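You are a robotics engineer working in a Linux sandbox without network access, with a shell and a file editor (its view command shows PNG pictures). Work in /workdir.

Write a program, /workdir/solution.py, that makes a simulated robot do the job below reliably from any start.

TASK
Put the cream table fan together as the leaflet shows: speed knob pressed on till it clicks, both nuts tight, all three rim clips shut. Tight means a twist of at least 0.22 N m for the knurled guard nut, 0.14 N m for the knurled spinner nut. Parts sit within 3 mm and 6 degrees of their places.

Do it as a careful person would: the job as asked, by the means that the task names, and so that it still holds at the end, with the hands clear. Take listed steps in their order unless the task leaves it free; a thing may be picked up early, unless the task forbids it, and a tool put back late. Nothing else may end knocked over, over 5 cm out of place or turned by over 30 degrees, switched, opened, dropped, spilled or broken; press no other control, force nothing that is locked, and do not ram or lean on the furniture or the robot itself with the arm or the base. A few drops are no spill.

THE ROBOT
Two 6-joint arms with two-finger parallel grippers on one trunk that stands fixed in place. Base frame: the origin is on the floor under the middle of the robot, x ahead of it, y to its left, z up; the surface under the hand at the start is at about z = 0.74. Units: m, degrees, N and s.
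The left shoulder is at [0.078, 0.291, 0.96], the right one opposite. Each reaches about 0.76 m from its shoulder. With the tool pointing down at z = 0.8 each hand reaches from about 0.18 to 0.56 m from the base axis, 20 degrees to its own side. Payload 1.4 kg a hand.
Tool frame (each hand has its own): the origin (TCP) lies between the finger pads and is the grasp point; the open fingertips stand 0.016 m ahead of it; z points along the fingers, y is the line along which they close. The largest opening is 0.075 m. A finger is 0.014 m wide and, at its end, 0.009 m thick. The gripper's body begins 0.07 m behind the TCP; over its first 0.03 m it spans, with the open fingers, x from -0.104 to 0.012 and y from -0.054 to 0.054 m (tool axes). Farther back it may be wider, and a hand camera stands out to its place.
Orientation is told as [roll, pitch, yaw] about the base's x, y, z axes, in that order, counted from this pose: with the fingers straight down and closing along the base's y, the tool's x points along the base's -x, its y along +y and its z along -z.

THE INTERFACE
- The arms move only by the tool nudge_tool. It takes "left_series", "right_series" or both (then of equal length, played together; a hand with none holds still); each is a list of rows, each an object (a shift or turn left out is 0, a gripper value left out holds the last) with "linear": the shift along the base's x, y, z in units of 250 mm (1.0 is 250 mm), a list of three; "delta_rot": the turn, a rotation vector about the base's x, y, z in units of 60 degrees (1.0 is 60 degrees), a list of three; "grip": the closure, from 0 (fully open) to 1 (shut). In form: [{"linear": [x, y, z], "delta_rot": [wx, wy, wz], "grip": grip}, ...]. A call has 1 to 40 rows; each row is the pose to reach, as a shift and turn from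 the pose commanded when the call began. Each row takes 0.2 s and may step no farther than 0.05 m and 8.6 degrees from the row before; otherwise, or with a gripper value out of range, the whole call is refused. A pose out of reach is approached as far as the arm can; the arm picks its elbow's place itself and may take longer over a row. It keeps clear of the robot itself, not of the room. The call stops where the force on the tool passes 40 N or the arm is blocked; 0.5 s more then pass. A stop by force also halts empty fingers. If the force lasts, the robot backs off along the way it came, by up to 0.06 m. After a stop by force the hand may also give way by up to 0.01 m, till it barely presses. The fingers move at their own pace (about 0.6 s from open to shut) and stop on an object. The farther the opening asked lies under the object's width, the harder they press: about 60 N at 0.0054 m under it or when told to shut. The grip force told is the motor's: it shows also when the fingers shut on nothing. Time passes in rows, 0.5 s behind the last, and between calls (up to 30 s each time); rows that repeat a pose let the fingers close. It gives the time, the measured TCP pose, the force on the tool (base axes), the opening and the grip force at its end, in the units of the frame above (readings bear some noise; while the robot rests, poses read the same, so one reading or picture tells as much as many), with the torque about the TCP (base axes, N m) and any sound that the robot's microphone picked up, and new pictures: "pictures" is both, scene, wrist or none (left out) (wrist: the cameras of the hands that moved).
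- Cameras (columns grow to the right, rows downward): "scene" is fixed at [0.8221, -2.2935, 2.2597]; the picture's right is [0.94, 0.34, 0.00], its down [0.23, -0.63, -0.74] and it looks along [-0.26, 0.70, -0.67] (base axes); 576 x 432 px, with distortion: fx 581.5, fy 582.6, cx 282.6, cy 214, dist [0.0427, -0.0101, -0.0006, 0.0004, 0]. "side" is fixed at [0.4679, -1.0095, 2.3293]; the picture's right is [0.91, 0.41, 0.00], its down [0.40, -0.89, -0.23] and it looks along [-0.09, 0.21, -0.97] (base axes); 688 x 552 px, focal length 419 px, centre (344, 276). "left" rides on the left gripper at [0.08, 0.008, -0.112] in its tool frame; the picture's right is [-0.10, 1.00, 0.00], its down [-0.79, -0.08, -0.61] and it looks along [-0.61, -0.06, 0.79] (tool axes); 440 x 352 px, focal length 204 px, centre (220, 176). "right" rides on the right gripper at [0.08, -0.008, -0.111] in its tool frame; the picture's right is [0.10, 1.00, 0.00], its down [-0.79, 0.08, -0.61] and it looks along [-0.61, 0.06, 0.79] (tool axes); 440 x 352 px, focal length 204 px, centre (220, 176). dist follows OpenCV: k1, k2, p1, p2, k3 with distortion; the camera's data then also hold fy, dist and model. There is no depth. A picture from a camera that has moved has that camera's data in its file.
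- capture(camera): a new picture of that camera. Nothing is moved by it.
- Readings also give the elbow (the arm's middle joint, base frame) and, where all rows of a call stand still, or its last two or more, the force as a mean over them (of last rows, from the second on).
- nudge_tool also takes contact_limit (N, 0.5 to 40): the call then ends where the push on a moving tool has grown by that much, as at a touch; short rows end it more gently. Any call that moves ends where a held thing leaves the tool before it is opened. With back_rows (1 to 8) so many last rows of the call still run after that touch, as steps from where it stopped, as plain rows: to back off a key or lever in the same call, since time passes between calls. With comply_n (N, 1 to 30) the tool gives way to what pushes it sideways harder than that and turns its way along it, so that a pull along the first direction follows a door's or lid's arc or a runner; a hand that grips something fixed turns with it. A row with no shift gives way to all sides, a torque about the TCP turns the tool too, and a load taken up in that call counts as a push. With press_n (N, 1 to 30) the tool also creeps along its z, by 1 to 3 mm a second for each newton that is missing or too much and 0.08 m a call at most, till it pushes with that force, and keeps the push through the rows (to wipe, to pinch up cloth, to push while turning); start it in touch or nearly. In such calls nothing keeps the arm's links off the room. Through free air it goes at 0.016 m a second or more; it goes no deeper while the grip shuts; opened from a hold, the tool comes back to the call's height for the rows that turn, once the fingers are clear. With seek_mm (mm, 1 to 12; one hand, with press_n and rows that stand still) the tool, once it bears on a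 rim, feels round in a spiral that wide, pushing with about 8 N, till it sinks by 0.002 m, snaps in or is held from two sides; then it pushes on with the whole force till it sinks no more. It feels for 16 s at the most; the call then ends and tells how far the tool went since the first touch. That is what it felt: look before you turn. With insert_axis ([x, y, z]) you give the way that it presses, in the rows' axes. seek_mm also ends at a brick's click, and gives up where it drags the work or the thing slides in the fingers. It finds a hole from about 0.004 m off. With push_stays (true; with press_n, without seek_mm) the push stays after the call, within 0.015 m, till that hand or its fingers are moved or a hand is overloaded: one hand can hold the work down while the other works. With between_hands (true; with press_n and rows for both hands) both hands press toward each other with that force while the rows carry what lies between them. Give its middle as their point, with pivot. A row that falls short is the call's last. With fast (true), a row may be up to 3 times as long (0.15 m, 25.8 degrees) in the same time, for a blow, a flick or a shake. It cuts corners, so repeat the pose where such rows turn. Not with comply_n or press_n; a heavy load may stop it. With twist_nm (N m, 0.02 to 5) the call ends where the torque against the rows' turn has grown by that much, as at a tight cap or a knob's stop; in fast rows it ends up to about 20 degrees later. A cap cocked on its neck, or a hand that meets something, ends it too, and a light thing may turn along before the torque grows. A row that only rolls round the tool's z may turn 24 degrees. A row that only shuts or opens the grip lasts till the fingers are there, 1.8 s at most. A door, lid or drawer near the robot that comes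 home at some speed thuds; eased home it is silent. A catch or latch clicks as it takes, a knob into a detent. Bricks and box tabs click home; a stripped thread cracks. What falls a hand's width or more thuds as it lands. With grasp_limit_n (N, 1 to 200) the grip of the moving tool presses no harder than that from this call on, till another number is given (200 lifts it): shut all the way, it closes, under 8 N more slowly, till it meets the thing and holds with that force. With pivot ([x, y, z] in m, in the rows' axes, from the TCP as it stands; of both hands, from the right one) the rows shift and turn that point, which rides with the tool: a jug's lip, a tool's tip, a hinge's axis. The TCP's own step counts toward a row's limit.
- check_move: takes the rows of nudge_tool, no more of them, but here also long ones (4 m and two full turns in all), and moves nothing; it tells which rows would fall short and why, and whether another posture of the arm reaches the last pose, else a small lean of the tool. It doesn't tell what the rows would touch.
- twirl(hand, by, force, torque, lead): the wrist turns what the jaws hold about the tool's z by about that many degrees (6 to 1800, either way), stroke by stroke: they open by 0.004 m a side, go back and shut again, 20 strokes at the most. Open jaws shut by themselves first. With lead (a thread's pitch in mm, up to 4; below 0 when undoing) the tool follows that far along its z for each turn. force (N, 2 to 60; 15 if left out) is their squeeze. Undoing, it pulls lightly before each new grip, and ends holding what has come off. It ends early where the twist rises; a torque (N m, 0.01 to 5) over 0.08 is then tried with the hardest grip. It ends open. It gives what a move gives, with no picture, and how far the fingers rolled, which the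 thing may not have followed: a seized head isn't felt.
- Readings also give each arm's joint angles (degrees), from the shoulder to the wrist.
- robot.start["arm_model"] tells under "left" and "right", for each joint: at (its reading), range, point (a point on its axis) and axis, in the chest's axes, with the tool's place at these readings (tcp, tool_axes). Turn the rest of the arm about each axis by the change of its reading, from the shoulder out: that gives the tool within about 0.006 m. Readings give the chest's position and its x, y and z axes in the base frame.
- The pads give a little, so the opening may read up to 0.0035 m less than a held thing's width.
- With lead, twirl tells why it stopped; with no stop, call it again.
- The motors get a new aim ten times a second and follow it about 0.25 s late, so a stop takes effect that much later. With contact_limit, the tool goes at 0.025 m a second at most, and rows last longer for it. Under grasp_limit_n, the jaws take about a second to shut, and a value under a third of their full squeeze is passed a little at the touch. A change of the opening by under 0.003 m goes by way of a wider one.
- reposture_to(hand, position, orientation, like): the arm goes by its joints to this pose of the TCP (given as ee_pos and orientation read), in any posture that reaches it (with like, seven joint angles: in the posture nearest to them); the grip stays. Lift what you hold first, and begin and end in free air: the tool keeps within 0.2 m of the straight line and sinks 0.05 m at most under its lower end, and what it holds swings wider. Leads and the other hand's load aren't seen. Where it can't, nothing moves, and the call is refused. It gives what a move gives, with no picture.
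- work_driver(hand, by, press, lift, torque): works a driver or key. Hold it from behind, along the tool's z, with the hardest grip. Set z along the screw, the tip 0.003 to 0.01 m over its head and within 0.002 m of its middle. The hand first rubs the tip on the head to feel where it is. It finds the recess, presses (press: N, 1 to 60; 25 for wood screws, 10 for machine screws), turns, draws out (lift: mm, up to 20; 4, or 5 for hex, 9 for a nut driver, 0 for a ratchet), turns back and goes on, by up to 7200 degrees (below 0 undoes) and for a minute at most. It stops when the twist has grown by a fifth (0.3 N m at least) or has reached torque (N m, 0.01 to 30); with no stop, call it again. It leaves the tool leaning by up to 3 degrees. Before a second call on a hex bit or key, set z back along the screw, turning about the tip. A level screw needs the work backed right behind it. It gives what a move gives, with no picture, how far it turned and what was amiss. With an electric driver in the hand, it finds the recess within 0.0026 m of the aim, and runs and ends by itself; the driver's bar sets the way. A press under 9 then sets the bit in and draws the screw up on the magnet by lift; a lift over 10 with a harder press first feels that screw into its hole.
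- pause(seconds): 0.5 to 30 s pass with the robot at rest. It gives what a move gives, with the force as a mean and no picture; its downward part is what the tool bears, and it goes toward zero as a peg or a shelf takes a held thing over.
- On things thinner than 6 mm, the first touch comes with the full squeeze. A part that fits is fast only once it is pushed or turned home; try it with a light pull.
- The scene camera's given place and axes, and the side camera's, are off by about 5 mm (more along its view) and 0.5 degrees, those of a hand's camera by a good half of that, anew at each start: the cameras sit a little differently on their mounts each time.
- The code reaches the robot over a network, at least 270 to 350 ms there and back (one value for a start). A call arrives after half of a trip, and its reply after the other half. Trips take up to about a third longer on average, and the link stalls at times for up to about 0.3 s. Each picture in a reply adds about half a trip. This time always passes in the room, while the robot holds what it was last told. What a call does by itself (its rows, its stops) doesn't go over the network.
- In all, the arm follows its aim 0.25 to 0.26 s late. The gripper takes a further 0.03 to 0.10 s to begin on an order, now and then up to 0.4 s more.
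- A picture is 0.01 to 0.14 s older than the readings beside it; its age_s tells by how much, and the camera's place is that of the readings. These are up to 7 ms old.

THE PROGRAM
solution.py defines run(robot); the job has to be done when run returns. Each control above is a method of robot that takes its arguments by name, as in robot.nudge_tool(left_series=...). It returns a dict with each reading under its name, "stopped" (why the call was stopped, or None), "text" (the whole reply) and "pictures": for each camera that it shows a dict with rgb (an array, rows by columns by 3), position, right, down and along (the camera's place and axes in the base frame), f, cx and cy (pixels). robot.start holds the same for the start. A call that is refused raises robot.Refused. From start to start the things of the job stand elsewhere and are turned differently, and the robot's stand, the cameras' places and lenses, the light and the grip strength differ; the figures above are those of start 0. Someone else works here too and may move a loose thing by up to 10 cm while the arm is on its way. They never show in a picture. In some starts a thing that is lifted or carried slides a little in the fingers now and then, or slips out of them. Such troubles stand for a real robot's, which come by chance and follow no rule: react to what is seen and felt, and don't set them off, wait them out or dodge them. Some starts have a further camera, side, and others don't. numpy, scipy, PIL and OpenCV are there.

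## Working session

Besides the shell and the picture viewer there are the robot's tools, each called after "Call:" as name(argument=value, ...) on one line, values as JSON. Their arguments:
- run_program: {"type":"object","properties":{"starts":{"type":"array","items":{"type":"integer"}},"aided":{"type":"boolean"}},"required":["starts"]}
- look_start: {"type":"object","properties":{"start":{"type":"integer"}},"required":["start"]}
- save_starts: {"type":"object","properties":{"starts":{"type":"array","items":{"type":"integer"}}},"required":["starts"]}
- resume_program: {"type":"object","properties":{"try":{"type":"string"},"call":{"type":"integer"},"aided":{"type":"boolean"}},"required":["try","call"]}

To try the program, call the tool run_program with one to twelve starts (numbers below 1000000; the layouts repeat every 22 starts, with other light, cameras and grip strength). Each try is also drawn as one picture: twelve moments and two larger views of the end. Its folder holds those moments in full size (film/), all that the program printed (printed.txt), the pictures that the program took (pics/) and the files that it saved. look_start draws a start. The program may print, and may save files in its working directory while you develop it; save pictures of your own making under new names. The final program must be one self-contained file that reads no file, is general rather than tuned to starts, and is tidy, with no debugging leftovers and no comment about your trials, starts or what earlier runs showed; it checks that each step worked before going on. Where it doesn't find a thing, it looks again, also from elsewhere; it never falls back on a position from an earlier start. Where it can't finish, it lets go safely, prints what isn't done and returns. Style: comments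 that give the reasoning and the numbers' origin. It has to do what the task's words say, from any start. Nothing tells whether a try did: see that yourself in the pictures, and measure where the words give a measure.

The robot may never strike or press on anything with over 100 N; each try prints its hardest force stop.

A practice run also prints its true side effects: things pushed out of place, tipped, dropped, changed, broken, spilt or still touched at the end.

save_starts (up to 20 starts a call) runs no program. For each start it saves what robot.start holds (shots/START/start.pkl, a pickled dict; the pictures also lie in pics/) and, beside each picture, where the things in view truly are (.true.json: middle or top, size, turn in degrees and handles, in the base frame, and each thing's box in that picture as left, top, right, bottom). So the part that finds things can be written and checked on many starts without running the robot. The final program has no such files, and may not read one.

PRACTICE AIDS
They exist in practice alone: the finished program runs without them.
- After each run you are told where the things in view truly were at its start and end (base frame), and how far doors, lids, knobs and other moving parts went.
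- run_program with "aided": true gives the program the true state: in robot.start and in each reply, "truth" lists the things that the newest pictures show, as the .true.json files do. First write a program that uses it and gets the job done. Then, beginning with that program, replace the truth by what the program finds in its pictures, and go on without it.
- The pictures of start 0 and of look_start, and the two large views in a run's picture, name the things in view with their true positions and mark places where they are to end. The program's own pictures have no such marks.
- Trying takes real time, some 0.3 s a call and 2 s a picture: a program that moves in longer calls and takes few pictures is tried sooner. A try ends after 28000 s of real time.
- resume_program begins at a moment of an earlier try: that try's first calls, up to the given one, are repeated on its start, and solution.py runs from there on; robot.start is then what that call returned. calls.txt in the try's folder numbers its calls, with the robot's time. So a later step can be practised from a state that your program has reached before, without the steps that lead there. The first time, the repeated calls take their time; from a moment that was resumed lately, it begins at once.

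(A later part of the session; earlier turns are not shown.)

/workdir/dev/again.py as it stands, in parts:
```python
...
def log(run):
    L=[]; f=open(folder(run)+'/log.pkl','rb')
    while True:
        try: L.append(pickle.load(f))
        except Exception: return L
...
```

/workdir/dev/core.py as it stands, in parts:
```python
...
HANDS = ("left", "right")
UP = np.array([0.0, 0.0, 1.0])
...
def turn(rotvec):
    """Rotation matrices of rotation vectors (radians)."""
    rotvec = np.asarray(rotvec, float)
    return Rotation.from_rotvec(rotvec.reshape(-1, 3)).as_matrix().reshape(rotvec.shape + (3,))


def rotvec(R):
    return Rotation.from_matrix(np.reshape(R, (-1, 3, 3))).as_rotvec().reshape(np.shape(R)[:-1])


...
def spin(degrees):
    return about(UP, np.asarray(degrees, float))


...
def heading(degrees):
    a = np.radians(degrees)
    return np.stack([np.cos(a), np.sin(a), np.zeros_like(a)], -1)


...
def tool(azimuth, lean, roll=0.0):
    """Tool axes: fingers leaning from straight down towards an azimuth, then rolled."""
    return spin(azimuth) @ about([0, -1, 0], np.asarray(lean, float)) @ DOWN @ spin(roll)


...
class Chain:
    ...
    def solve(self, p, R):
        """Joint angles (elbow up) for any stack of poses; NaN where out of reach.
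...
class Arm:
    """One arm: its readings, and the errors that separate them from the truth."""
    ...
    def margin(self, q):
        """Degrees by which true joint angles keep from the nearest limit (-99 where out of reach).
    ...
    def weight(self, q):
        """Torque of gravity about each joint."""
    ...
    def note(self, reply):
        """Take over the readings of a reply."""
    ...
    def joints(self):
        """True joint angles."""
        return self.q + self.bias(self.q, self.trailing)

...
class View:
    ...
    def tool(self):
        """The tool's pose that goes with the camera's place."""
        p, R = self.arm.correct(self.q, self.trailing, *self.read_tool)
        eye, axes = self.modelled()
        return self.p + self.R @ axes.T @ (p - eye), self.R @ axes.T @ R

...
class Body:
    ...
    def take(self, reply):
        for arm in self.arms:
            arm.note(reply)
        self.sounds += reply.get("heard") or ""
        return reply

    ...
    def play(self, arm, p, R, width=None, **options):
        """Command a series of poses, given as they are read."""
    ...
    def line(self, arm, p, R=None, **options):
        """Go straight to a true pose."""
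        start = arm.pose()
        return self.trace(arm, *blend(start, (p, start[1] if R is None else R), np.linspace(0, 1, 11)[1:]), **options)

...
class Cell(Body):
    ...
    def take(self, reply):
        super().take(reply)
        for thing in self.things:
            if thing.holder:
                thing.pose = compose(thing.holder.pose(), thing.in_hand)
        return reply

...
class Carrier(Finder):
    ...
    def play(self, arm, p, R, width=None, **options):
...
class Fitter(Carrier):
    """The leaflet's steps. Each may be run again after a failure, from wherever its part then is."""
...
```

```bash
cd /workdir; export OMP_NUM_THREADS=1 OPENBLAS_NUM_THREADS=1; cat dev/again.py | head -60; cat > dev/fric.py <<'E'
import sys,pickle; sys.path.insert(0,'dev')
from core import *
np.set_printoptions(linewidth=220,suppress=True,precision=2)
def load(run):
    f=open('runs/%s/log.pkl'%run,'rb'); out=[]
    while True:
        try: out.append(pickle.load(f))
        except EOFError: return out
def series(run):
    L=load(run); arms={n:Arm(L[0][2],n) for n in HANDS}; aim={}
    for n,a in arms.items(): a.note(L[0][2]); aim[n]=a.read
    out=[]
    for k,(name,kw,r) in enumerate(L[1:],1):
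        if name!='nudge_tool': continue
        h='left' if 'left_series' in kw else 'right'; a=arms[h]; q0=a.q.copy(); c0=a.told.solve(*aim[h])
        rows=kw[h+'_series']; P=np.array([aim[h][0]+0.25*np.array(x['linear']) for x in rows]); R=np.array([turn(np.radians(60*np.array(x['delta_rot'])))@aim[h][1] for x in rows])
        a.note(r); aim[h]=a.read if r['stopped'] else (P[-1],R[-1])
        out.append(dict(n=k,h=h,q0=q0,q=a.q.copy(),c0=c0,c=a.told.solve(P,R),stopped=r['stopped'],w=a.weight(a.q),lag=aim[h][0]-a.read[0],grip='grip' in rows[0],width=a.width,F=r[h+'_wrist_force']))
    return out
if __name__=='__main__':
    for e in series(sys.argv[1]):
        if int(sys.argv[2])<=e['n']<=int(sys.argv[3]):
            print(e['n'],e['h'][0],len(e['c']),'dc',np.degrees(e['c'][-1]-e['c0']),'dq',np.degrees(e['q']-e['q0']),'c-q',np.degrees(e['c'][-1]-e['q']),(e['lag']*1000).round(1))
E
python3 dev/fric.py 028_start24 68 135
```

```text
"offline replay of a traced run: M,b,L=again(run,upto) stops when call upto+1 is asked for; M is the module"
import sys,pickle,types,glob,io,os,numpy as np,cv2
sys.path.insert(0,'/workdir/dev')
def folder(run): return glob.glob(f'/workdir/runs/{run}*')[0]
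def log(run):
    L=[]; f=open(folder(run)+'/log.pkl','rb')
    while True:
        try: L.append(pickle.load(f))
        except Exception: return L
class Stop(BaseException): pass
import functools
@functools.lru_cache(None)
def numbers(run): return sorted({os.path.basename(f).split('_')[0] for f in glob.glob(folder(run)+'/pics/*.png')},key=int)
def reply(run,L,k):
    r=dict(L[k][2]); n=r['pictures'] and numbers(run)[sum(bool(x[2]['pictures']) for x in L[:k])]
    r['pictures']={c:dict(p,rgb=cv2.imread(folder(run)+f'/pics/{n}_{c}.png')[...,::-1].copy()) for c,p in r['pictures'].items() if c in('left','right')}
    return r
class Replay:
    class Refused(Exception): pass
    def __init__(s,run,L,upto): s.run,s.L,s.upto,s.k=run,L,upto,0; s.start=reply(run,L,0)
    def __getattr__(s,name):
        def f(**kw):
            s.k+=1
            if s.k>s.upto or s.k>=len(s.L): raise Stop
            assert s.L[s.k][0]==name and set(s.L[s.k][1])==set(kw),(s.k,name,s.L[s.k][0])
            return reply(s.run,s.L,s.k)
        return f
def again(run,upto=10**6,new=False,out=None,patch=None):
    M=types.ModuleType('sol'); src=open(folder(run)+'/solution.py').read()
    if new: import mk; src=mk.source()+open('/workdir/dev/trace.py').read()
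    exec(compile(src,'sol','exec'),M.__dict__); L=log(run); M.T.out=out or io.StringIO(); R=Replay(run,L,upto)
    look=M.Fitter.look; M.V={}
    def keep(s,arm): v=look(s,arm); M.V[R.k]=v; return v
    M.Fitter.look=keep
    if patch: patch(M)
    try: M._run(M.Rec(R,None))
    except Stop: pass
    M.T.out=sys.stdout
    return M,M.T.b,L
def show(M,v,items,r=40,sc=5,covers=(),centre=None,dots=True):
    c=v.project(items[0][1][0] if centre is None else centre).round().astype(int); x0,y0=c-r
    im=cv2.warpAffine(np.ascontiguousarray(v.rgb[...,::-1]),np.array([[sc,0,-x0*sc],[0,sc,-y0*sc]],float),(2*r*sc,2*r*sc),flags=cv2.INTER_CUBIC)
    for (shape,pose),col in zip(items if dots else [],[(0,0,255),(0,255,0),(255,0,255),(0,255,255)]):
        loc,n,k=shape.contour(v,pose,list(covers)+v.others)
        for u in v.project(pose[0]+loc@pose[1].T): cv2.circle(im,tuple(((u-[x0,y0])*sc).round().astype(int)),1 if sc>3 else 0,col,-1)
    return np.ascontiguousarray(im[::-1,::-1])
def tile(ims,nc,out='/workdir/pics/a.png'):
    h=max(i.shape[0] for i in ims); w=max(i.shape[1] for i in ims)
    ims=[cv2.copyMakeBorder(i,0,h-i.shape[0],0,w-i.shape[1],0) for i in ims]
    while len(ims)%nc: ims.append(np.zeros_like(ims[0]))
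    cv2.imwrite(out,np.vstack([np.hstack(ims[i:i+nc]) for i in range(0,len(ims),nc)]))
def snaps(run,upto,thing,**k):
    "replay, keeping for each refit of a thing the views, the guess and the result"
    S=[]
    def patch(M):
        f=M.fit
        def g(shape,views,guess,doubt,reaches,covers=(),axes=np.eye(3)):
            r=f(shape,views,guess,doubt,reaches,covers,axes)
            t=next((t for t in M.T.b.things if t.shape is shape),M.T.b.fan)
            S.append(dict(n=M.T.n,name=t.name,shape=shape,views=views,guess=guess,doubt=doubt,reaches=reaches,covers=covers,axes=axes,fit=r,true=M.true_of(t),held=t.holder,on_fan=t.on_fan,fan=M.T.b.fan.pose,truth=dict(M.T.truth)))
68 l 19 dc [ 43.93  49.51 -95.99  78.77  33.21  74.07] dq [ 43.87  48.26 -95.44  78.57  32.87  73.55] c-q [ 0.1   0.94 -0.96  0.5   0.34  0.45] [ 0.1 -0.4 -3.6]
69 l 3 dc [-0.34  0.54  2.4  -3.38 -0.06 -0.69] dq [-0.14  0.31  2.84 -3.56  0.05 -0.14] c-q [-0.1   1.17 -1.4   0.68  0.23 -0.1 ] [ 1.6  0.4 -3.8]
70 r 15 dc [ -5.18  34.65  17.52 -19.37 -59.81 -82.03] dq [ -5.2   34.31  17.19 -19.06 -59.74 -81.92] c-q [ 0.12  0.37  0.25 -0.19 -0.38 -0.25] [-0.6  1.7 -1.6]
73 l 3 dc [-0.5   1.83 -2.48  1.27  0.43  0.53] dq [-0.35  2.25 -2.88  1.35  0.31  0.33] c-q [-0.25  0.74 -1.    0.61  0.35  0.09] [ 2.9  1.8 -1.8]
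74 l 3 dc [-0.23 -0.47  0.5  -0.13  0.12  0.2 ] dq [-0.37 -0.06  0.84 -0.34  0.15 -0.  ] c-q [-0.12  0.34 -1.34  0.82  0.32  0.29] [ 2.5 -0.5  3.5]
75 l 3 dc [ 0.14 -0.38 -0.4   0.24 -0.03  0.2 ] dq [ 0.02 -0.12 -1.17  0.92  0.08  0.37] c-q [-0.    0.08 -0.57  0.14  0.2   0.12] [ 1.3 -1.2  2.3]
76 l 3 dc [ 0.13 -0.29  0.84 -0.71 -0.12 -0.17] dq [ 0.09 -0.06  0.52 -0.51 -0.    0.03] c-q [ 0.04 -0.15 -0.24 -0.05  0.09 -0.09] [ 0.6 -1.5  2.7]
79 l 4 dc [ 0.16  0.6   1.91 -2.49  0.02  0.26] dq [ 0.17  0.38  0.82 -1.82  0.05  0.09] c-q [ 0.04  0.07  0.85 -0.72  0.06  0.08] [-0.6  0.7 -4.4]
82 l 4 dc [-0.08  0.74  0.78 -0.78 -0.41 -0.09] dq [-0.03  0.62  1.4  -1.16 -0.12  0.02] c-q [-0.01  0.19  0.23 -0.34 -0.23 -0.02] [-0.5 -0.1 -3. ]
83 l 3 dc [-0.08  0.06 -0.52  0.33 -0.29 -0.11] dq [-0.11 -0.23  0.52 -0.56 -0.24 -0.08] c-q [ 0.01  0.48 -0.82  0.55 -0.28 -0.04] [-0.7 -0.6 -1.1]
84 l 3 dc [-0.08  0.31 -1.08  0.91 -0.05 -0.02] dq [ 0.02  0.19 -0.69  0.64  0.02  0.11] c-q [-0.09  0.6  -1.21  0.82 -0.36 -0.18] [ 0.1 -0.3 -0.5]
85 l 3 dc [-0.08  0.11 -0.38  0.26 -0.07 -0.14] dq [-0.06 -0.05  0.09 -0.1  -0.01 -0.08] c-q [-0.11  0.76 -1.68  1.18 -0.42 -0.24] [ 0.2 -0.5  0.1]
86 l 3 dc [-0.08  0.16 -0.48  0.37 -0.06 -0.05] dq [-0.1   0.39 -1.5   1.37 -0.48 -0.02] c-q [-0.09  0.53 -0.67  0.18  0.   -0.27] [ 1.  -0.  -1.6]
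87 l 3 dc [-0.03 -0.26  1.06 -1.03  0.42 -0.03] dq [-0.01 -0.01  0.35 -0.52  0.29  0.01] c-q [-0.11  0.28  0.04 -0.34  0.14 -0.31] [ 1.3  0.7 -2.4]
90 l 3 dc [ 0.   -0.37  1.   -0.76  0.29 -0.08] dq [-0.   -0.16  0.94 -0.85  0.29 -0.07] c-q [-0.1   0.07  0.11 -0.25  0.14 -0.33] [ 1.2  0.7 -0.9]
91 l 3 dc [ 0.   -0.21  0.07  0.09 -0.   -0.01] dq [ 0.01  0.1  -0.24  0.35 -0.08  0.07] c-q [-0.11 -0.24  0.41 -0.5   0.21 -0.41] [1.6 0.5 0.7]
92 l 3 dc [ 0.   -0.3   0.3  -0.26  0.07 -0.08] dq [-0.   -0.27  0.35 -0.36  0.06 -0.19] c-q [-0.1  -0.27  0.36 -0.4   0.22 -0.3 ] [1.6 0.5 1.2]
93 l 3 dc [ 0.01  0.11  0.23 -0.31  0.02  0.12] dq [-0.04  0.2  -0.31  0.15  0.01  0.07] c-q [-0.05 -0.37  0.9  -0.86  0.23 -0.26] [ 1.   0.5 -0.3]
94 l 3 dc [ 0.05 -0.08  0.52 -0.46  0.01  0.04] dq [ 0.04 -0.08  0.35 -0.24  0.01  0.06] c-q [-0.04 -0.37  1.07 -1.08  0.23 -0.27] [ 1.   0.4 -1. ]
95 l 3 dc [ 0.05 -0.01  0.18 -0.22 -0.   -0.01] dq [-0.02 -0.99  2.04 -1.65  0.03 -0.11] c-q [ 0.02  0.6  -0.79  0.35  0.19 -0.17] [ 0.5 -0.2 -1.6]
96 l 7 dc [ 0.06  1.49 -1.16  0.24 -0.03  0.12] dq [-0.03  0.7  -1.37  0.84  0.11 -0.07] c-q [ 0.11  1.4  -0.58 -0.25  0.05  0.01] [-0.9 -0.3 -9.8]
97 l 24 dc [-0.03 -0.    0.   -0.    0.    0.  ] dq [ 0.08 -0.1   0.41 -1.28  0.21 -0.06] c-q [ 0.    1.49 -0.99  1.03 -0.16  0.07] [-2.1  3.  -9.7]
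98 l 8 dc [-0.02 -2.08 -0.15  0.68  0.16 -0.1 ] dq [-0.09 -0.03 -1.47  2.21  0.06 -0.06] c-q [ 0.07 -0.56  0.33 -0.5  -0.06  0.04] [ 0.2 -2.2  3.7]
101 l 3 dc [ 0.05  0.36 -0.12  0.35 -0.48  0.31] dq [-0.04 -0.26  1.04 -0.48 -0.38  0.04] c-q [ 0.15  0.07 -0.82  0.33 -0.17  0.3 ] [-0.5 -3.3  3.1]
102 l 3 dc [ 0.08  0.65 -1.21  0.85 -0.11  0.27] dq [ 0.17 -0.02 -0.5   0.15 -0.03  0.11] c-q [ 0.06  0.74 -1.53  1.03 -0.25  0.46] [-0.6 -1.7 -0.1]
103 l 3 dc [ 0.08  0.68 -0.71  0.71 -0.08  0.15] dq [ 0.01  0.3  -0.56  0.63 -0.37  0.05] c-q [ 0.13  1.12 -1.69  1.11  0.04  0.55] [-0.8 -1.1 -2.5]
104 l 3 dc [ 0.08  0.38 -0.15  0.08  0.29  0.11] dq [ 0.08  1.01 -0.98  0.52  0.19  0.41] c-q [ 0.13  0.49 -0.86  0.66  0.14  0.26] [-0.7 -0.5 -0.4]
105 l 3 dc [ 0.04 -0.66  0.88 -0.47  0.11 -0.3 ] dq [-0.07 -0.02  0.08 -0.04  0.01  0.04] c-q [ 0.24 -0.15 -0.06  0.23  0.24 -0.08] [-1.4 -0.7  1.9]
106 l 3 dc [ 0.04 -0.63  0.77 -0.42  0.1  -0.34] dq [ 0.12 -0.5   1.01 -0.34  0.3  -0.28] c-q [ 0.16 -0.28 -0.29  0.14  0.04 -0.15] [-0.5 -2.   3.9]
109 l 3 dc [ 0.09 -0.35  0.44 -0.64 -0.04 -0.14] dq [ 0.01 -0.19  0.17 -0.26 -0.05 -0.33] c-q [ 0.24 -0.44 -0.02 -0.23  0.05  0.04] [-0.8 -3.2  4.3]
110 l 3 dc [ 0.08 -0.16  0.27 -0.38  0.02  0.19] dq [ 0.11 -0.25  0.24 -0.28  0.09  0.27] c-q [ 0.2  -0.34  0.   -0.33 -0.02 -0.05] [-0.7 -3.1  3.3]
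111 l 3 dc [-0.03  0.09  0.04 -0.1  -0.07 -0.08] dq [-0.01  0.03 -0.4   0.15 -0.02  0.  ] c-q [ 0.18 -0.29  0.44 -0.58 -0.07 -0.13] [-1.1 -2.   0.7]
112 l 3 dc [-0.03  0.06  0.43 -0.24 -0.05 -0.08] dq [-0.01 -0.16  0.52 -0.57 -0.04 -0.22] c-q [ 0.15 -0.06  0.34 -0.24 -0.09  0.01] [-1.6 -0.6 -1.1]
113 l 3 dc [-0.03  0.22 -0.09  0.33 -0.01  0.14] dq [ 0.01 -0.35  1.47 -0.99  0.02  0.09] c-q [ 0.11  0.51 -1.22  1.08 -0.12  0.05] [-1.2 -0.7  0.6]
114 l 3 dc [-0.03  0.61 -1.63  1.35 -0.03  0.04] dq [-0.02  0.64 -2.22  1.78  0.02 -0.03] c-q [ 0.1   0.48 -0.64  0.65 -0.17  0.12] [-1.6  0.  -1.8]
117 l 3 dc [-0.1   0.4  -0.33  0.3  -0.14  0.09] dq [-0.05  0.11 -0.26  0.43 -0.07  0.07] c-q [ 0.05  0.76 -0.71  0.52 -0.24  0.14] [-1.4  0.2 -4.1]
118 l 3 dc [-0.1   0.29 -0.07 -0.12 -0.07  0.02] dq [-0.08 -0.14  0.46 -0.48 -0.33 -0.07] c-q [ 0.03  1.19 -1.24  0.88  0.02  0.24] [-0.7  0.8 -5.3]
119 l 3 dc [-0.1   0.44 -0.55  0.37  0.26  0.1 ] dq [ 0.01  0.62 -0.44  0.37  0.16  0.04] c-q [-0.08  1.01 -1.35  0.88  0.12  0.29] [ 0.8  0.7 -3. ]
120 l 3 dc [-0.1  -0.2  -0.07 -0.02  0.1   0.05] dq [-0.07 -0.11 -0.01  0.18  0.02  0.21] c-q [-0.11  0.92 -1.41  0.68  0.2   0.13] [ 1.8 -0.1 -1.7]
121 l 3 dc [-0.1  -0.09 -0.06 -0.2   0.08 -0.16] dq [-0.13  0.38 -1.3   0.81 -0.01  0.06] c-q [-0.08  0.46 -0.17 -0.32  0.29 -0.09] [ 1.6  0.2 -2.9]
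122 l 3 dc [ 0.03 -0.46  1.24 -1.01  0.09 -0.22] dq [ 0.18  0.17  0.23 -0.41  0.31  0.03] c-q [-0.22 -0.17  0.84 -0.92  0.07 -0.34] [ 2.   1.2 -2. ]
125 l 3 dc [ 0.07 -0.35  0.51 -0.2  -0.32 -0.17] dq [-0.09 -0.22  0.37 -0.27 -0.02 -0.07] c-q [-0.06 -0.3   0.98 -0.85 -0.23 -0.43] [-0.2  0.5 -1.9]
126 l 3 dc [ 0.07 -0.13  0.15  0.07 -0.3  -0.09] dq [-0.01 -0.72  1.45 -0.97 -0.46 -0.44] c-q [ 0.01  0.28 -0.31  0.19 -0.07 -0.09] [-0.3 -0.  -1.2]
127 l 3 dc [ 0.07  0.59 -1.3   1.03  0.16  0.34] dq [ 0.01 -0.   -0.18  0.24  0.   -0.04] c-q [ 0.07  0.87 -1.43  0.98  0.09  0.3 ] [-0.3 -0.6 -1.4]
128 l 3 dc [ 0.07  0.61 -1.16  0.82  0.16  0.38] dq [ 0.08  0.46 -1.17  1.06  0.08  0.66] c-q [ 0.06  1.03 -1.42  0.75  0.16  0.02] [ 0.2 -0.6 -2.6]
129 l 3 dc [ 0.07  0.13  0.06 -0.26  0.08 -0.28] dq [-0.02  0.91 -1.21  0.27  0.08 -0.27] c-q [ 0.14  0.24 -0.15  0.22  0.16  0.01] [-1.1  0.2 -1.4]
130 l 3 dc [ 0.07 -0.79  1.29 -0.54 -0.   -0.01] dq [ 0.06 -0.79  1.54 -0.7   0.01  0.08] c-q [ 0.14  0.24 -0.4   0.38  0.15 -0.08] [-1.  -0.2 -0.2]
131 l 3 dc [ 0.07  0.15  0.02 -0.26 -0.01 -0.08] dq [ 0.09  0.21 -0.46  0.54  0.04  0.1 ] c-q [ 0.13  0.18  0.08 -0.43  0.09 -0.27] [-0.5 -1.1 -1.7]
132 l 3 dc [-0.   -0.06  0.48 -0.8  -0.05 -0.19] dq [-0.04 -0.21  0.53 -0.72 -0.08 -0.52] c-q [ 0.16  0.33  0.03 -0.5   0.12  0.06] [-0.6 -1.6 -2.7]
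133 l 3 dc [-0.    0.15 -0.05 -0.08  0.02  0.33] dq [ 0.05 -0.62  1.34 -1.15  0.26 -0.03] c-q [ 0.11  1.09 -1.37  0.57 -0.11  0.41] [-0.7 -1.9 -3.8]
134 l 7 dc [ 0.    1.28 -0.7  -0.12 -0.23  0.37] dq [-0.02  1.04 -1.99  1.36  0.07  0.4 ] c-q [ 0.13  1.33 -0.07 -0.91 -0.42  0.38] [ -1.8  -1.8 -11.9]
135 l 24 dc [-0.02 -0.    0.    0.    0.    0.  ] dq [ 0.01 -0.13  0.43 -1.65  0.2   0.16] c-q [ 0.11  1.46 -0.5   0.74 -0.61  0.22] [ -4.4   2.6 -12.2]
```

```bash
cd /workdir; export OMP_NUM_THREADS=1 OPENBLAS_NUM_THREADS=1; python3 dev/fric.py 028_start22 158 180; python3 dev/fric.py 028_start31 140 190
```

```text
158 r 13 dc [ 28.68 -63.27  63.84 -28.24 -11.91 -49.03] dq [ 28.44 -63.5   63.65 -26.87 -12.11 -49.38] c-q [ 0.28 -0.45  0.16 -1.23  0.76 -0.02] [2.1 2.4 4.8]
159 l 13 dc [ 42.29  31.63 -35.49 -11.71 -31.25 -19.87] dq [ 42.47  30.96 -34.87 -11.75 -30.67 -19.44] c-q [-0.16  0.39 -0.22 -0.03 -0.55 -0.42] [ 1.3 -0.6 -1.1]
162 r 3 dc [ 0.45 -0.78  1.28 -2.91  1.07 -0.69] dq [ 0.59 -0.54  1.21 -2.69  1.12 -0.42] c-q [ 0.14 -0.69  0.23 -1.45  0.71 -0.29] [2.8 1.9 6.4]
165 r 8 dc [  0.05   2.16   8.83 -11.33   0.05  -0.21] dq [  0.17   1.44   9.03 -11.39   0.1   -0.25] c-q [ 0.02  0.03  0.03 -1.39  0.67 -0.25] [3.8 2.1 3.1]
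168 r 3 dc [-0.06  1.15  0.22 -0.83 -0.06 -0.11] dq [-0.2   0.79  0.85 -1.61 -0.15 -0.15] c-q [ 0.16  0.4  -0.61 -0.61  0.76 -0.22] [3.6 2.9 3.4]
169 r 3 dc [-0.06  0.57 -0.24  0.18  0.1   0.03] dq [ 0.02  0.91 -0.24  0.45  0.27 -0.12] c-q [ 0.08  0.06 -0.61 -0.87  0.59 -0.07] [4.3 3.7 5.5]
170 r 3 dc [-0.06 -0.33  0.01 -0.29 -0.18  0.14] dq [ 0.02  0.05 -0.12 -0.16  0.01  0.13] c-q [ 0.01 -0.32 -0.48 -1.    0.4  -0.05] [4.3 3.7 7. ]
171 r 3 dc [-0.06 -0.38  0.12 -0.13 -0.19  0.02] dq [-0.11 -0.1   0.03 -0.05 -0.2  -0.01] c-q [ 0.06 -0.6  -0.39 -1.08  0.41 -0.03] [4.  3.8 8.4]
172 r 6 dc [ 0.01  0.33  1.29 -1.87  0.02  0.04] dq [ 0.01 -0.16  0.73 -1.1   0.13  0.16] c-q [ 0.06 -0.12  0.17 -1.85  0.29 -0.15] [3.7 3.8 3.4]
173 r 24 dc [ 0.01  0.    0.   -0.    0.   -0.  ] dq [-0.01  0.55  0.03 -0.02 -0.28  0.2 ] c-q [ 0.08 -0.67  0.13 -1.83  0.57 -0.35] [4.3 3.6 7.4]
174 r 6 dc [ 0.01  0.91  1.52 -2.41  0.01  0.01] dq [-0.04  0.08  1.58 -2.4  -0.02 -0.05] c-q [ 0.12  0.15  0.06 -1.84  0.6  -0.29] [4.1 3.7 2.9]
175 r 7 dc [-0.14 -1.3  -2.08  4.99 -0.61  0.27] dq [-0.12 -0.5  -1.2   2.27 -0.26 -0.09] c-q [ 0.1  -0.65 -0.82  0.88  0.25  0.07] [0.8 1.1 7.5]
176 r 7 dc [-0.12 -0.41 -1.27  2.25 -0.26 -0.09] dq [-0.15 -0.27 -1.8   2.79 -0.42 -0.15] c-q [ 0.13 -0.79 -0.29  0.34  0.4   0.13] [0.3 0.2 6.4]
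177 r 7 dc [-0.15 -0.16 -1.88  2.76 -0.42 -0.15] dq [-0.09 -0.22 -1.61  3.47 -0.27 -0.13] c-q [ 0.07 -0.72 -0.56 -0.37  0.26  0.11] [2.7 3.  8.5]
178 r 4 dc [-0.07  0.73  0.56  0.37 -0.26 -0.11] dq [-0.01  0.   -0.    0.05 -0.12  0.07] c-q [ 0.   -0.    0.   -0.05  0.12 -0.07] [ 0.3 -0.1  0.3]
179 r 2 dc [0. 0. 0. 0. 0. 0.] dq [-0.08 -0.01  0.03 -0.05 -0.04 -0.07] c-q [ 0.08  0.   -0.03  0.    0.16  0.  ] [0.  0.2 0.4]
180 r 5 dc [ 1.79 -5.02 -3.55  9.19  0.79  1.72] dq [ 1.68 -4.89 -2.97  8.81  0.67  1.43] c-q [ 0.2  -0.13 -0.61  0.39  0.29  0.29] [0.3 1.3 4. ]
140 l 3 dc [-0.01 -0.36  0.01  0.06  0.02  0.01] dq [ 0.04 -0.29  0.57 -0.35  0.08  0.05] c-q [ 0.06 -0.32 -0.22  0.13 -0.11  0.24] [ 0.1 -2.   4. ]
143 l 3 dc [ 0.12 -0.26 -0.16  0.08  0.4  -0.46] dq [ 0.1   0.07 -1.1   0.98  0.22 -0.03] c-q [ 0.08 -0.66  0.72 -0.77  0.07 -0.19] [ 0.1 -1.2  3.4]
144 l 3 dc [ 0.02 -0.34  0.95 -0.91  0.18 -0.43] dq [-0.12 -0.29  0.97 -1.06  0.02 -0.47] c-q [ 0.21 -0.71  0.71 -0.61  0.22 -0.15] [-0.9 -1.5  4. ]
145 l 3 dc [ 0.02 -0.06 -0.01  0.15  0.16  0.04] dq [ 0.09 -0.38  0.69 -0.38 -0.05 -0.12] c-q [ 0.14 -0.38  0.01 -0.08  0.42  0.01] [ 0.4 -1.2  4.2]
146 l 3 dc [ 0.02  0.55 -0.54  0.16  0.2   0.17] dq [ 0.04  0.05  0.04 -0.12  0.24  0.01] c-q [ 0.12  0.11 -0.57  0.19  0.39  0.17] [ 0.7 -1.7  2.3]
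147 l 3 dc [ 0.01  0.5  -0.59  0.28 -0.03  0.16] dq [-0.01  0.11 -0.19  0.04 -0.02  0.04] c-q [ 0.14  0.5  -0.97  0.44  0.38  0.29] [ 0.5 -1.9  0.5]
148 l 3 dc [ 0.01  0.39 -0.41  0.25 -0.01  0.12] dq [-0.02  0.39 -1.18  0.97 -0.    0.53] c-q [ 0.16  0.49 -0.2  -0.29  0.37 -0.11] [-0.2 -0.8 -2.9]
149 l 8 dc [ 0.02  0.7   1.16 -1.8  -0.   -0.39] dq [ 0.06  0.23  1.39 -2.21  0.15 -0.54] c-q [ 0.13  0.96 -0.44  0.12  0.22  0.04] [-1.1  0.5 -6.8]
150 l 5 dc [ 0.04  0.53  0.25 -0.78  0.    0.01] dq [ 0.11  0.31 -0.44  0.25  0.44 -0.  ] c-q [ 0.06  1.19  0.26 -0.91 -0.22  0.05] [ -1.6   0.5 -12. ]
151 l 9 dc [-0.08 -2.43 -1.12  2.98  0.21 -0.09] dq [-0.12 -0.43 -1.19  2.37 -0.08 -0.1 ] c-q [ 0.09 -0.81  0.33 -0.3   0.06  0.06] [ 0.2 -2.   6.4]
154 l 3 dc [-0.07 -0.24  0.69 -0.69 -0.48  0.56] dq [-0.02 -0.7   1.04 -0.89 -0.31  0.4 ] c-q [ 0.05 -0.34 -0.02 -0.1  -0.11  0.22] [ 0.1 -1.9  3.4]
155 l 3 dc [-0.07  0.46 -0.35  0.19 -0.17  0.15] dq [ 0.04  0.06  0.29 -0.27 -0.2   0.08] c-q [-0.07  0.06 -0.66  0.37 -0.07  0.29] [ 1.2 -1.4  2.5]
156 l 3 dc [-0.07  0.41 -0.66  0.48  0.03  0.07] dq [-0.13 -0.19  0.3  -0.23 -0.07 -0.09] c-q [-0.01  0.66 -1.62  1.08  0.03  0.45] [ 1.2 -2.   1.3]
157 l 3 dc [-0.06  0.62 -0.99  0.72  0.1   0.17] dq [-0.03  0.66 -2.02  1.66  0.05  0.31] c-q [-0.04  0.62 -0.58  0.14  0.08  0.31] [ 0.8 -0.3 -2.8]
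158 l 3 dc [-0.03 -0.06  1.07 -0.96  0.05 -0.14] dq [ 0.03 -0.12  0.73 -0.97  0.05  0.07] c-q [-0.1   0.68 -0.25  0.16  0.08  0.1 ] [ 0.3  1.8 -5.3]
159 l 3 dc [-0.03  0.07  0.33  0.02 -0.   -0.21] dq [-0.11  0.19  0.61 -0.12 -0.   -0.14] c-q [-0.02  0.56 -0.53  0.31  0.08  0.02] [ 0.3  0.3 -2.7]
162 l 3 dc [ 0.02 -0.69  1.16 -1.23  0.02 -0.39] dq [ 0.01  0.07 -0.36  0.24 -0.03  0.12] c-q [-0.01 -0.2   0.98 -1.16  0.12 -0.48] [ 0.4  0.6 -1.8]
163 l 3 dc [ 0.02 -0.73  1.47 -1.45  0.04 -0.51] dq [ 0.02 -0.75  2.43 -2.73  0.01 -0.73] c-q [-0.01 -0.18  0.02  0.12  0.16 -0.26] [0.4 0.6 1.7]
164 l 3 dc [ 0.02  0.01 -0.94  1.27  0.04  0.23] dq [-0.02  0.01 -0.1   0.22  0.07 -0.  ] c-q [ 0.03 -0.18 -0.81  1.17  0.13 -0.03] [ 0.1 -0.1  4.9]
165 l 3 dc [ 0.02  0.02 -0.86  1.07 -0.03  0.23] dq [ 0.06 -0.07 -1.16  1.86 -0.01  0.09] c-q [-0.01 -0.1  -0.52  0.38  0.12  0.11] [ 1.  -1.   3.5]
166 l 3 dc [ 0.02  0.06  0.34 -0.81 -0.01  0.14] dq [-0.03  0.01  0.15 -0.79  0.01 -0.01] c-q [ 0.05 -0.05 -0.32  0.36  0.09  0.26] [ 0.  -0.6  1.9]
167 l 3 dc [ 0.02  0.06  0.19 -0.01 -0.03  0.15] dq [ 0.04  0.01 -0.09  0.4  -0.07  0.16] c-q [ 0.03 -0.   -0.04 -0.05  0.13  0.24] [ 0.3 -0.4  0.5]
168 l 3 dc [ 0.03  0.27  0.43 -0.78  0.04 -0.01] dq [ 0.04 -0.01  0.02 -0.25 -0.01  0.09] c-q [ 0.01  0.28  0.37 -0.58  0.18  0.15] [ 0.1  0.5 -3.7]
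169 l 3 dc [ 0.03  0.29  0.39 -0.52  0.05 -0.1 ] dq [-0.   -0.03  1.11 -1.09 -0.   -0.  ] c-q [ 0.04  0.59 -0.36 -0.01  0.23  0.05] [ 0.2  0.1 -3.5]
170 l 6 dc [ 0.04  1.03 -0.35 -0.5   0.05 -0.08] dq [-0.03  0.72 -0.78 -0.08  0.05 -0.03] c-q [ 0.11  0.9   0.07 -0.43  0.23  0.01] [-1.1  0.9 -8.2]
171 l 24 dc [-0.03 -0.    0.   -0.    0.   -0.  ] dq [-0.02  0.24  0.72 -1.18 -0.   -0.09] c-q [ 0.1   0.66 -0.65  0.75  0.23  0.1 ] [-1.1  1.  -3.5]
172 l 5 dc [-0.01  0.54  0.24 -0.78  0.    0.01] dq [ 0.    0.71 -0.7   0.34  0.07  0.08] c-q [ 0.08  0.49  0.29 -0.37  0.16  0.02] [-1.1  1.2 -5.7]
173 l 4 dc [-0.08 -0.49 -0.29  0.36 -0.17 -0.03] dq [-0.01 -0.02 -0.14  0.23  0.04  0.11] c-q [ 0.01  0.02  0.15 -0.24 -0.04 -0.11] [-0.1 -0.1 -0.7]
174 l 2 dc [ 0.  0. -0.  0.  0.  0.] dq [-0.01 -0.09  0.19 -0.18 -0.05 -0.13] c-q [ 0.02  0.11 -0.04 -0.06  0.01  0.02] [-0.1 -0.2 -0.7]
175 l 5 dc [ 1.95 -5.71  2.93  4.13  0.86  2.2 ] dq [ 1.76 -5.01  2.5   4.01  0.51  1.97] c-q [ 0.2  -0.59  0.39  0.06  0.35  0.24] [-1.2 -0.1  3.8]
178 l 3 dc [ 0.36 -1.27 -0.35  2.14 -0.11  0.39] dq [ 0.35 -1.17  0.04  2.02 -0.02  0.32] c-q [ 0.21 -0.69  0.    0.18  0.26  0.31] [-0.7 -1.8  6.5]
179 l 21 dc [-82.76 -64.63  39.83  43.33 -38.94 -60.09] dq [-82.15 -64.99  39.33  43.68 -38.46 -59.26] c-q [-0.4  -0.32  0.51 -0.17 -0.23 -0.52] [-1.7  0.6 -1. ]
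180 r 2 dc [-0.  0. -0.  0. -0. -0.] dq [ 0.14  0.42 -0.19 -0.18 -0.23 -0.23] c-q [ 0.27 -0.05 -0.03 -0.22 -0.16  0.17] [1.1 1.7 0.4]
181 r 17 dc [ 34.82  -7.9   13.49 -38.27  52.56 135.21] dq [ 34.74  -7.73  13.32 -38.17  51.85 135.17] c-q [ 0.35 -0.22  0.14 -0.32  0.55  0.22] [0.7 1.1 0.6]
182 r 3 dc [ 1.64  1.8   0.18 -1.95  0.4   1.6 ] dq [ 1.93  1.21  0.35 -1.85  0.74  1.81] c-q [ 0.06  0.38 -0.03 -0.42  0.21  0.  ] [ 1.1  0.1 -2.2]
184 r 5 dc [-0.06  2.2   1.62 -3.88  0.18 -0.12] dq [-0.1   2.48  1.14 -3.84 -0.05 -0.01] c-q [ 0.09  0.1   0.45 -0.46  0.44 -0.1 ] [-1.1 -1.1 -2.5]
185 r 3 dc [-0.06 -0.05  0.67 -0.46  0.23 -0.1 ] dq [-0.06 -0.13  1.   -0.7   0.25 -0.08] c-q [ 0.09  0.18  0.12 -0.22  0.42 -0.13] [-0.2 -0.7 -1.8]
186 r 5 dc [-0.07  1.04  0.22 -1.26 -0.02 -0.03] dq [-0.18  0.49  0.25 -1.02  0.   -0.12] c-q [ 0.21  0.72  0.09 -0.46  0.39 -0.04] [-0.9  0.  -5. ]
187 r 6 dc [-0.21  0.63  0.81  1.64  0.43 -0.19] dq [-0.03  0.18  0.04  0.07 -0.05 -0.09] c-q [ 0.03  1.18  0.86  1.11  0.88 -0.14] [-12.8  -6.2 -11.7]
188 r 6 dc [-0.03 -1.18 -0.86 -1.11 -0.88  0.14] dq [ 0.04 -0.12  0.02 -0.05 -0.1   0.13] c-q [-0.03  0.12 -0.02  0.05  0.1  -0.13] [-0.3 -0.7 -0.8]
189 r 6 dc [ 0.09 -2.97 -2.27  5.2   0.02  0.15] dq [-0.03 -2.63 -1.66  4.71 -0.07 -0.08] c-q [ 0.09 -0.22 -0.62  0.55  0.18  0.1 ] [2.1 0.8 3.7]
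```

```bash
cd /workdir; grep -n "seek" runs/027_start0/solution.py | head; grep "XX\|!!" runs/027_start0/trace.txt runs/027_start1/trace.txt | sed 's/  */ /g' | cut -c1-330 | head -20; python3 - <<'E'
import json,glob
f=sorted(glob.glob('/workdir/shots/*/pics/*.true.json')+glob.glob('/workdir/shots/*/*.true.json'))[0]; print(f); print(open(f).read()[:1800])
E
```

```text
1903:            heard = self.stay(arm, 10, press_n=push, seek_mm=4, insert_axis=[0, 0, -1]).get("heard") or ""
runs/027_start0/trace.txt: 84 182 !! right stopped in row 10 (right hand): it sank and bears again, or is held from two sides; the commanded pose is now the measured one | the right tool went since the first touch: [0.0001, -0.0001, -0.0008] | heard: snap | stopped in row 10 (right hand): it sank and bears again, or is held from
runs/027_start0/trace.txt: 89 188 XX finish the speed knob does not sit on its place
runs/027_start0/trace.txt: 89 188 XX fit_knob the speed knob does not sit on its place
runs/027_start0/trace.txt: 104 222 !! left None | heard: pop F [2.4, -4.8, -0.8] T [-0.04, 0.0, -0.01]
runs/027_start0/trace.txt: 124 264 !! left None | the left tool went since the first touch: [-0.0012, -0.0005, 0.0] F [0.0, 0.8, 10.4] T [0.09, -0.04, 0.01]
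runs/027_start0/trace.txt: 126 284 !! left None | the left tool went since the first touch: [-0.0008, -0.0002, -0.0001] F [-3.0, 4.5, 9.5] T [0.09, -0.02, -0.01]
runs/027_start0/trace.txt: 128 302 !! left None | the left tool went since the first touch: [-0.0009, -0.0002, -0.0002] F [-1.4, 0.8, 8.9] T [0.08, -0.05, -0.02]
runs/027_start0/trace.txt: 129 304 XX fit_knob the speed knob does not click
runs/027_start0/trace.txt: 134 314 !! left None | left hand out of reach, approached as far as the arm can: row 2 (row 2: the arm would meet the robot's body; short by 0.007 m and 1.0 degrees) F [0.3, -1.5, -0.3] T [0.03, -0.01, -0.02]
runs/027_start0/trace.txt: 140 330 XX confirm the speed knob is not where it was
runs/027_start0/trace.txt: 140 330 XX pick the speed knob is not where it was
runs/027_start0/trace.txt: 140 330 XX fetch the speed knob is not where it was
runs/027_start0/trace.txt: 140 330 XX fit_knob the speed knob is not where it was
runs/027_start0/trace.txt: 214 496 XX find_again the speed knob is not to be seen
runs/027_start0/trace.txt: 286 660 XX find_again the speed knob is not to be seen
runs/027_start0/trace.txt: 357 822 XX find_again the speed knob is not to be seen
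runs/027_start0/trace.txt: 429 987 XX find_again the speed knob is not to be seen
runs/027_start1/trace.txt: 129 305 XX track_fan the fan is not where it was
runs/027_start1/trace.txt: 129 305 XX align the fan is not where it was
runs/027_start1/trace.txt: 129 305 XX bring the fan is not where it was
/workdir/shots/0/pics/000_left.true.json
{"time_s": 0.0, "things": [{"name": "cream table fan", "centre": [0.427, -0.075, 0.841], "size": [0.124, 0.184, 0.203], "yaw": -42.0, "tilt": 0, "foot_top_z": [0.74, 0.943], "box": [69, 125, 158, 239]}, {"name": "rear guard", "centre": [0.579, -0.272, 0.757], "size": [0.18, 0.18, 0.034], "yaw": 65.0, "tilt": 0, "foot_top_z": [0.74, 0.774], "box": [18, 188, 96, 240]}, {"name": "blue propeller", "centre": [0.656, -0.028, 0.753], "size": [0.144, 0.145, 0.026], "yaw": -130.0, "tilt": 0, "foot_top_z": [0.74, 0.766], "box": [172, 215, 188, 246]}, {"name": "front guard", "centre": [0.278, 0.076, 0.768], "size": [0.187, 0.187, 0.056], "yaw": -47.0, "tilt": 0, "foot_top_z": [0.74, 0.796], "box": [117, 5, 226, 129]}, {"name": "speed knob", "centre": [0.425, 0.197, 0.749], "size": [0.027, 0.027, 0.018], "yaw": 43.0, "tilt": 0, "foot_top_z": [0.74, 0.758], "box": [236, 143, 249, 158]}, {"name": "knurled guard nut", "centre": [0.489, 0.157, 0.747], "size": [0.045, 0.045, 0.015], "yaw": 158.0, "tilt": 0, "foot_top_z": [0.74, 0.755], "box": [215, 166, 235, 186]}, {"name": "knurled spinner nut", "centre": [0.571, 0.14, 0.749], "size": [0.031, 0.031, 0.019], "yaw": -159.0, "tilt": 0, "foot_top_z": [0.74, 0.759], "box": [214, 197, 226, 209]}, {"name": "back rim clip", "centre": [0.353, 0.147, 0.748], "moves": "turns", "axis": [0.69, -0.73, 0.0], "pivot": [0.347, 0.141, 0.746], "now": 110.0, "shut_open": [0.0, 110.0], "box": [210, 112, 223, 125]}, {"name":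 "right rim clip", "centre": [0.302, -0.025, 0.748], "moves": "turns", "axis": [-0.97, -0.23, 0.0], "pivot": [0.3, -0.017, 0.746], "now": 110.0, "shut_open": [0.0, 110.0], "box": [112, 90, 127, 103]}, {"name": "red plug", "centre": [0.288, 0.285, 0.746], "size": [0.012, 0.012, 0.053], "yaw": -45.0, "tilt": 90, "foot_top_z": [0.74, 0.752]
```

```bash
cd /workdir; export OMP_NUM_THREADS=1 OPENBLAS_NUM_THREADS=1; cat dev/mk.py; cat > dev/exp_fric.py <<'E'

def run(robot):
    b=Fitter(robot); np.set_printoptions(linewidth=200,suppress=True,precision=1)
    for arm,dist,z,lean in ((b.right,0.48,0.97,35),(b.left,0.52,0.90,40)):
        way=arm.side*15.0
        p=np.r_[(arm.shoulder+dist*heading(way))[:2],z]; R=tool(way,lean)
        b.line(arm,p+0.1*UP if arm.margin(arm.solve(p+0.1*UP,R))>2 else p+0.05*UP,R); b.line(arm,p+0.01*UP,R,step=0.005)
        F=spin(way)
        def rel(shifts):
            s=np.array(shifts,float)@F.T/1000; b.play(arm,arm.aim[0]+s,np.array([arm.aim[1]]*len(s)))
        def show(tag):
            print(tag,(arm.read[0]-p0)@F*1000,(arm.aim[0]-arm.read[0])@F*1000,np.degrees(rotvec(arm.aim[1]@arm.read[1].T))@F)
        p0=arm.read[0].copy(); print(arm.name,arm.margin(arm.joints()))
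        for d,n in (([0,0,-1],8),([0,0,1],12),([0,0,-1],12),([0,.7,0],8),([0,-.7,0],10),([.7,0,0],8),([-.7,0,0],10)):
            for i in range(n): rel([d]); show(str(d))
        for i in range(6):
            rel([[0,0,h] for h in (6,12,12,10,8,6,4,2,1,0)]); show('slow')
        for i in range(6):
            rel([[0,0,h] for h in (6,12,12,6,0)]); show('fast')
        for i in range(6):
            rel([[2*(-1)**i,2*(-1)**(i//2),6],[3*(-1)**i,3*(-1)**(i//2),12]]+[[0,0,h] for h in (12,10,8,6,4,2,1,0)]); show('side')
        for i in range(6):
            rel([[0,3,6],[0,3,12]]+[[0,0,h] for h in (12,10,8,6,4,2,1,0)]); show('side+')
        for i in range(6):
            a=np.repeat(np.linspace(1,0,8),2); s=np.repeat((-1)**np.arange(8),2)*(-1)**i
            rel(np.c_[3*a*s,3*a*s,7*a*s]); show('dither')
        for i in range(3):
            b.take(robot.pause(seconds=3)); show('pause')
E
python3 dev/mk.py; cat dev/core.py dev/exp_fric.py > solution.py
```

```text
"python3 dev/mk.py [dev|final]: builds dev/core.py, and solution.py with or without tracing"
import glob,sys
def source(): return ''.join(open(f).read() for f in sorted(glob.glob('/workdir/src/*.py')))
if __name__=='__main__':
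    open('/workdir/dev/core.py','w').write(source())
    if sys.argv[1:]: open('/workdir/solution.py','w').write(source()+(open('/workdir/dev/trace.py').read() if sys.argv[1]=='dev' else ''))
```

Call:
run_program(starts=[2])

```text
start 2: the program ran to its end; ended at 356 s after 206 calls; force stops 0; side effects: none; picture: runs/029_start2/film.png
truly, at the start (base frame, m): cream table fan middle [0.427, -0.083, 0.841], turned -41.0 degrees; rear guard middle [0.559, -0.216, 0.757], turned -48.0 degrees; blue propeller middle [0.691, -0.051, 0.753], turned 5.0 degrees; front guard middle [0.316, 0.116, 0.768], turned -52.0 degrees; speed knob middle [0.438, 0.188, 0.749], turned 30.0 degrees; knurled guard nut middle [0.406, 0.256, 0.747], turned -21.0 degrees; knurled spinner nut middle [0.576, 0.068, 0.749], turned -144.0 degrees; left rim clip middle [0.22, 0.154, 0.748], turned to 110.0 degrees (shut 0.0, open 110.0); back rim clip middle [0.397, 0.18, 0.748], turned to 110.0 degrees (shut 0.0, open 110.0); right rim clip middle [0.331, 0.014, 0.748], turned to 110.0 degrees (shut 0.0, open 110.0); red plug middle [0.288, 0.285, 0.746], turned -45.0 degrees; red test lead middle [0.181, 0.207, 0.742]; red plug middle [0.26, 0.314, 0.746], turned -45.0 degrees; yellow plug middle [0.232, 0.342, 0.746], turned -45.0 degrees; yellow test lead middle [0.124, 0.263, 0.742]; yellow plug middle [0.203, 0.37, 0.746], turned -45.0 degrees
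truly, at the end (base frame, m): cream table fan middle [0.427, -0.083, 0.841], turned -41.0 degrees; rear guard middle [0.559, -0.216, 0.757], turned -48.0 degrees; blue propeller middle [0.691, -0.051, 0.753], turned 5.0 degrees; front guard middle [0.316, 0.116, 0.768], turned -52.0 degrees; speed knob middle [0.438, 0.188, 0.749], turned 30.0 degrees; knurled guard nut middle [0.406, 0.256, 0.747], turned -21.0 degrees; knurled spinner nut middle [0.576, 0.068, 0.749], turned -144.0 degrees; leaflet middle [0.72, 0.197, 0.872], turned -45.0 degrees; back rim clip middle [0.397, 0.18, 0.748], turned to 110.0 degrees (shut 0.0, open 110.0); red plug middle [0.288, 0.285, 0.746], turned -45.0 degrees; red plug middle [0.26, 0.314, 0.746], turned -45.0 degrees; yellow plug middle [0.232, 0.342, 0.746], turned -45.0 degrees; yellow plug middle [0.203, 0.37, 0.746], turned -45.0 degrees
truly, parts that move: left rim clip turns from 0 (shut) to 110 (open) degrees: 110 at the start, 110 to 110 on the way, 110 at the end; back rim clip turns from 0 (shut) to 110 (open) degrees: 110 at the start, 110 to 110 on the way, 110 at the end; right rim clip turns from 0 (shut) to 110 (open) degrees: 110 at the start, 110 to 110 on the way, 110 at the end
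7, 0, 0] [ 4.2  0.5 -0.9] [ -2.   -0.9 -60.1] [-1.5  5.2 -0.8]
[-0.7, 0, 0] [ 4.   0.7 -0.8] [ -2.5  -1.1 -60.2] [-1.5  5.4 -0.7]
[-0.7, 0, 0] [ 4.   0.6 -0.8] [ -3.2  -1.  -60.2] [-1.5  5.4 -0.7]
[-0.7, 0, 0] [ 3.9  0.6 -0.7] [ -3.8  -1.  -60.3] [-1.5  5.5 -0.7]
[-0.7, 0, 0] [ 3.9  0.5 -0.6] [ -4.5  -0.9 -60.4] [-1.5  5.7 -0.7]
[-0.7, 0, 0] [ 3.8  0.5 -0.7] [ -5.1  -0.9 -60.3] [-1.5  5.7 -0.7]
[-0.7, 0, 0] [ 3.6  0.5 -0.6] [ -5.7  -0.9 -60.4] [-1.5  5.9 -0.7]
[-0.7, 0, 0] [ 3.5  0.5 -0.5] [ -6.3  -0.9 -60.5] [-1.5  6.1 -0.7]
slow [ 3.7  0.8 -0.5] [ -6.4  -1.2 -60.5] [-1.5  6.1 -0.8]
slow [ 3.8  0.9 -0.5] [ -6.5  -1.3 -60.5] [-1.4  6.1 -0.7]
slow [ 3.9  0.9 -0.6] [ -6.6  -1.3 -60.4] [-1.4  6.2 -0.7]
slow [ 3.8  0.7 -0.5] [ -6.5  -1.1 -60.5] [-1.4  6.3 -0.7]
slow [ 4.   0.8 -0.8] [ -6.8  -1.2 -60.2] [-1.4  6.2 -0.6]
slow [ 3.9  0.8 -0.5] [ -6.7  -1.2 -60.5] [-1.4  6.1 -0.6]
fast [ 4.   0.8 -0.6] [ -6.8  -1.2 -60.4] [-1.5  6.1 -0.7]
fast [ 3.9  0.8 -0.6] [ -6.7  -1.2 -60.4] [-1.5  6.1 -0.7]
fast [ 4.1  0.7 -0.6] [ -6.8  -1.1 -60.4] [-1.5  6.1 -0.7]
fast [ 4.   0.7 -0.6] [ -6.7  -1.1 -60.4] [-1.5  6.1 -0.7]
fast [ 3.8  0.6 -0.5] [ -6.5  -1.  -60.5] [-1.4  6.4 -0.6]
fast [ 3.9  0.8 -0.6] [ -6.7  -1.2 -60.4] [-1.5  6.2 -0.6]
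side [ 3.8  0.6 -0.8] [ -6.5  -1.  -60.2] [-1.5  6.1 -0.6]
side [ 3.7  0.7 -0.6] [ -6.4  -1.1 -60.4] [-1.4  6.2 -0.5]
side [ 3.8  0.6 -0.4] [ -6.5  -1.  -60.6] [-1.4  6.  -0.6]
side [ 3.9  0.6 -0.5] [ -6.6  -1.  -60.5] [-1.4  6.1 -0.6]
side [ 3.7  0.3 -0.4] [ -6.4  -0.7 -60.6] [-1.4  6.1 -0.6]
side [ 3.8  0.6 -0.4] [ -6.5  -1.  -60.6] [-1.2  6.  -0.5]
side+ [ 3.8  0.6 -0.4] [ -6.5  -1.  -60.6] [-1.2  6.1 -0.5]
side+ [ 3.8  0.6 -0.5] [ -6.5  -1.  -60.5] [-1.2  6.2 -0.5]
side+ [ 3.8  0.6 -0.4] [ -6.5  -1.  -60.6] [-1.2  6.1 -0.5]
side+ [ 3.8  0.7 -0.7] [ -6.5  -1.1 -60.3] [-1.4  6.4 -0.5]
side+ [ 3.8  0.6 -0.4] [ -6.5  -1.  -60.6] [-1.2  6.  -0.5]
side+ [ 3.7  0.6 -0.4] [ -6.4  -1.  -60.6] [-1.3  6.3 -0.5]
dither [ 4.1  0.5 -0.6] [ -6.8  -0.9 -60.4] [-1.7  6.5 -0.7]
dither [ 4.2  0.4 -0.6] [ -6.9  -0.8 -60.4] [-1.6  6.5 -0.6]
dither [ 4.3  0.2 -0.7] [ -7.   -0.6 -60.3] [-1.6  6.8 -0.6]
dither [ 4.1  0.  -0.6] [ -6.9  -0.4 -60.4] [-1.5  6.5 -0.5]
dither [ 4.2 -0.1 -0.6] [ -6.9  -0.3 -60.4] [-1.4  6.5 -0.6]
dither [ 4.4 -0.1 -0.7] [ -7.1  -0.2 -60.3] [-1.6  6.6 -0.6]
pause [ 4.4 -0.1 -0.7] [ -7.1  -0.2 -60.3] [-1.6  6.6 -0.6]
pause [ 4.4 -0.1 -0.7] [ -7.1  -0.2 -60.3] [-1.6  6.6 -0.6]
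pause [ 4.5 -0.2 -0.7] [ -7.2  -0.2 -60.3] [-1.6  6.5 -0.6]
```

```bash
cd /workdir; head -103 runs/029_start2/printed.txt | sed 's/  */ /g; s/\[ /[/g' | paste - - | column -t -s$'\t' | cut -c1-160
```

```text
bash: column: command not found
```

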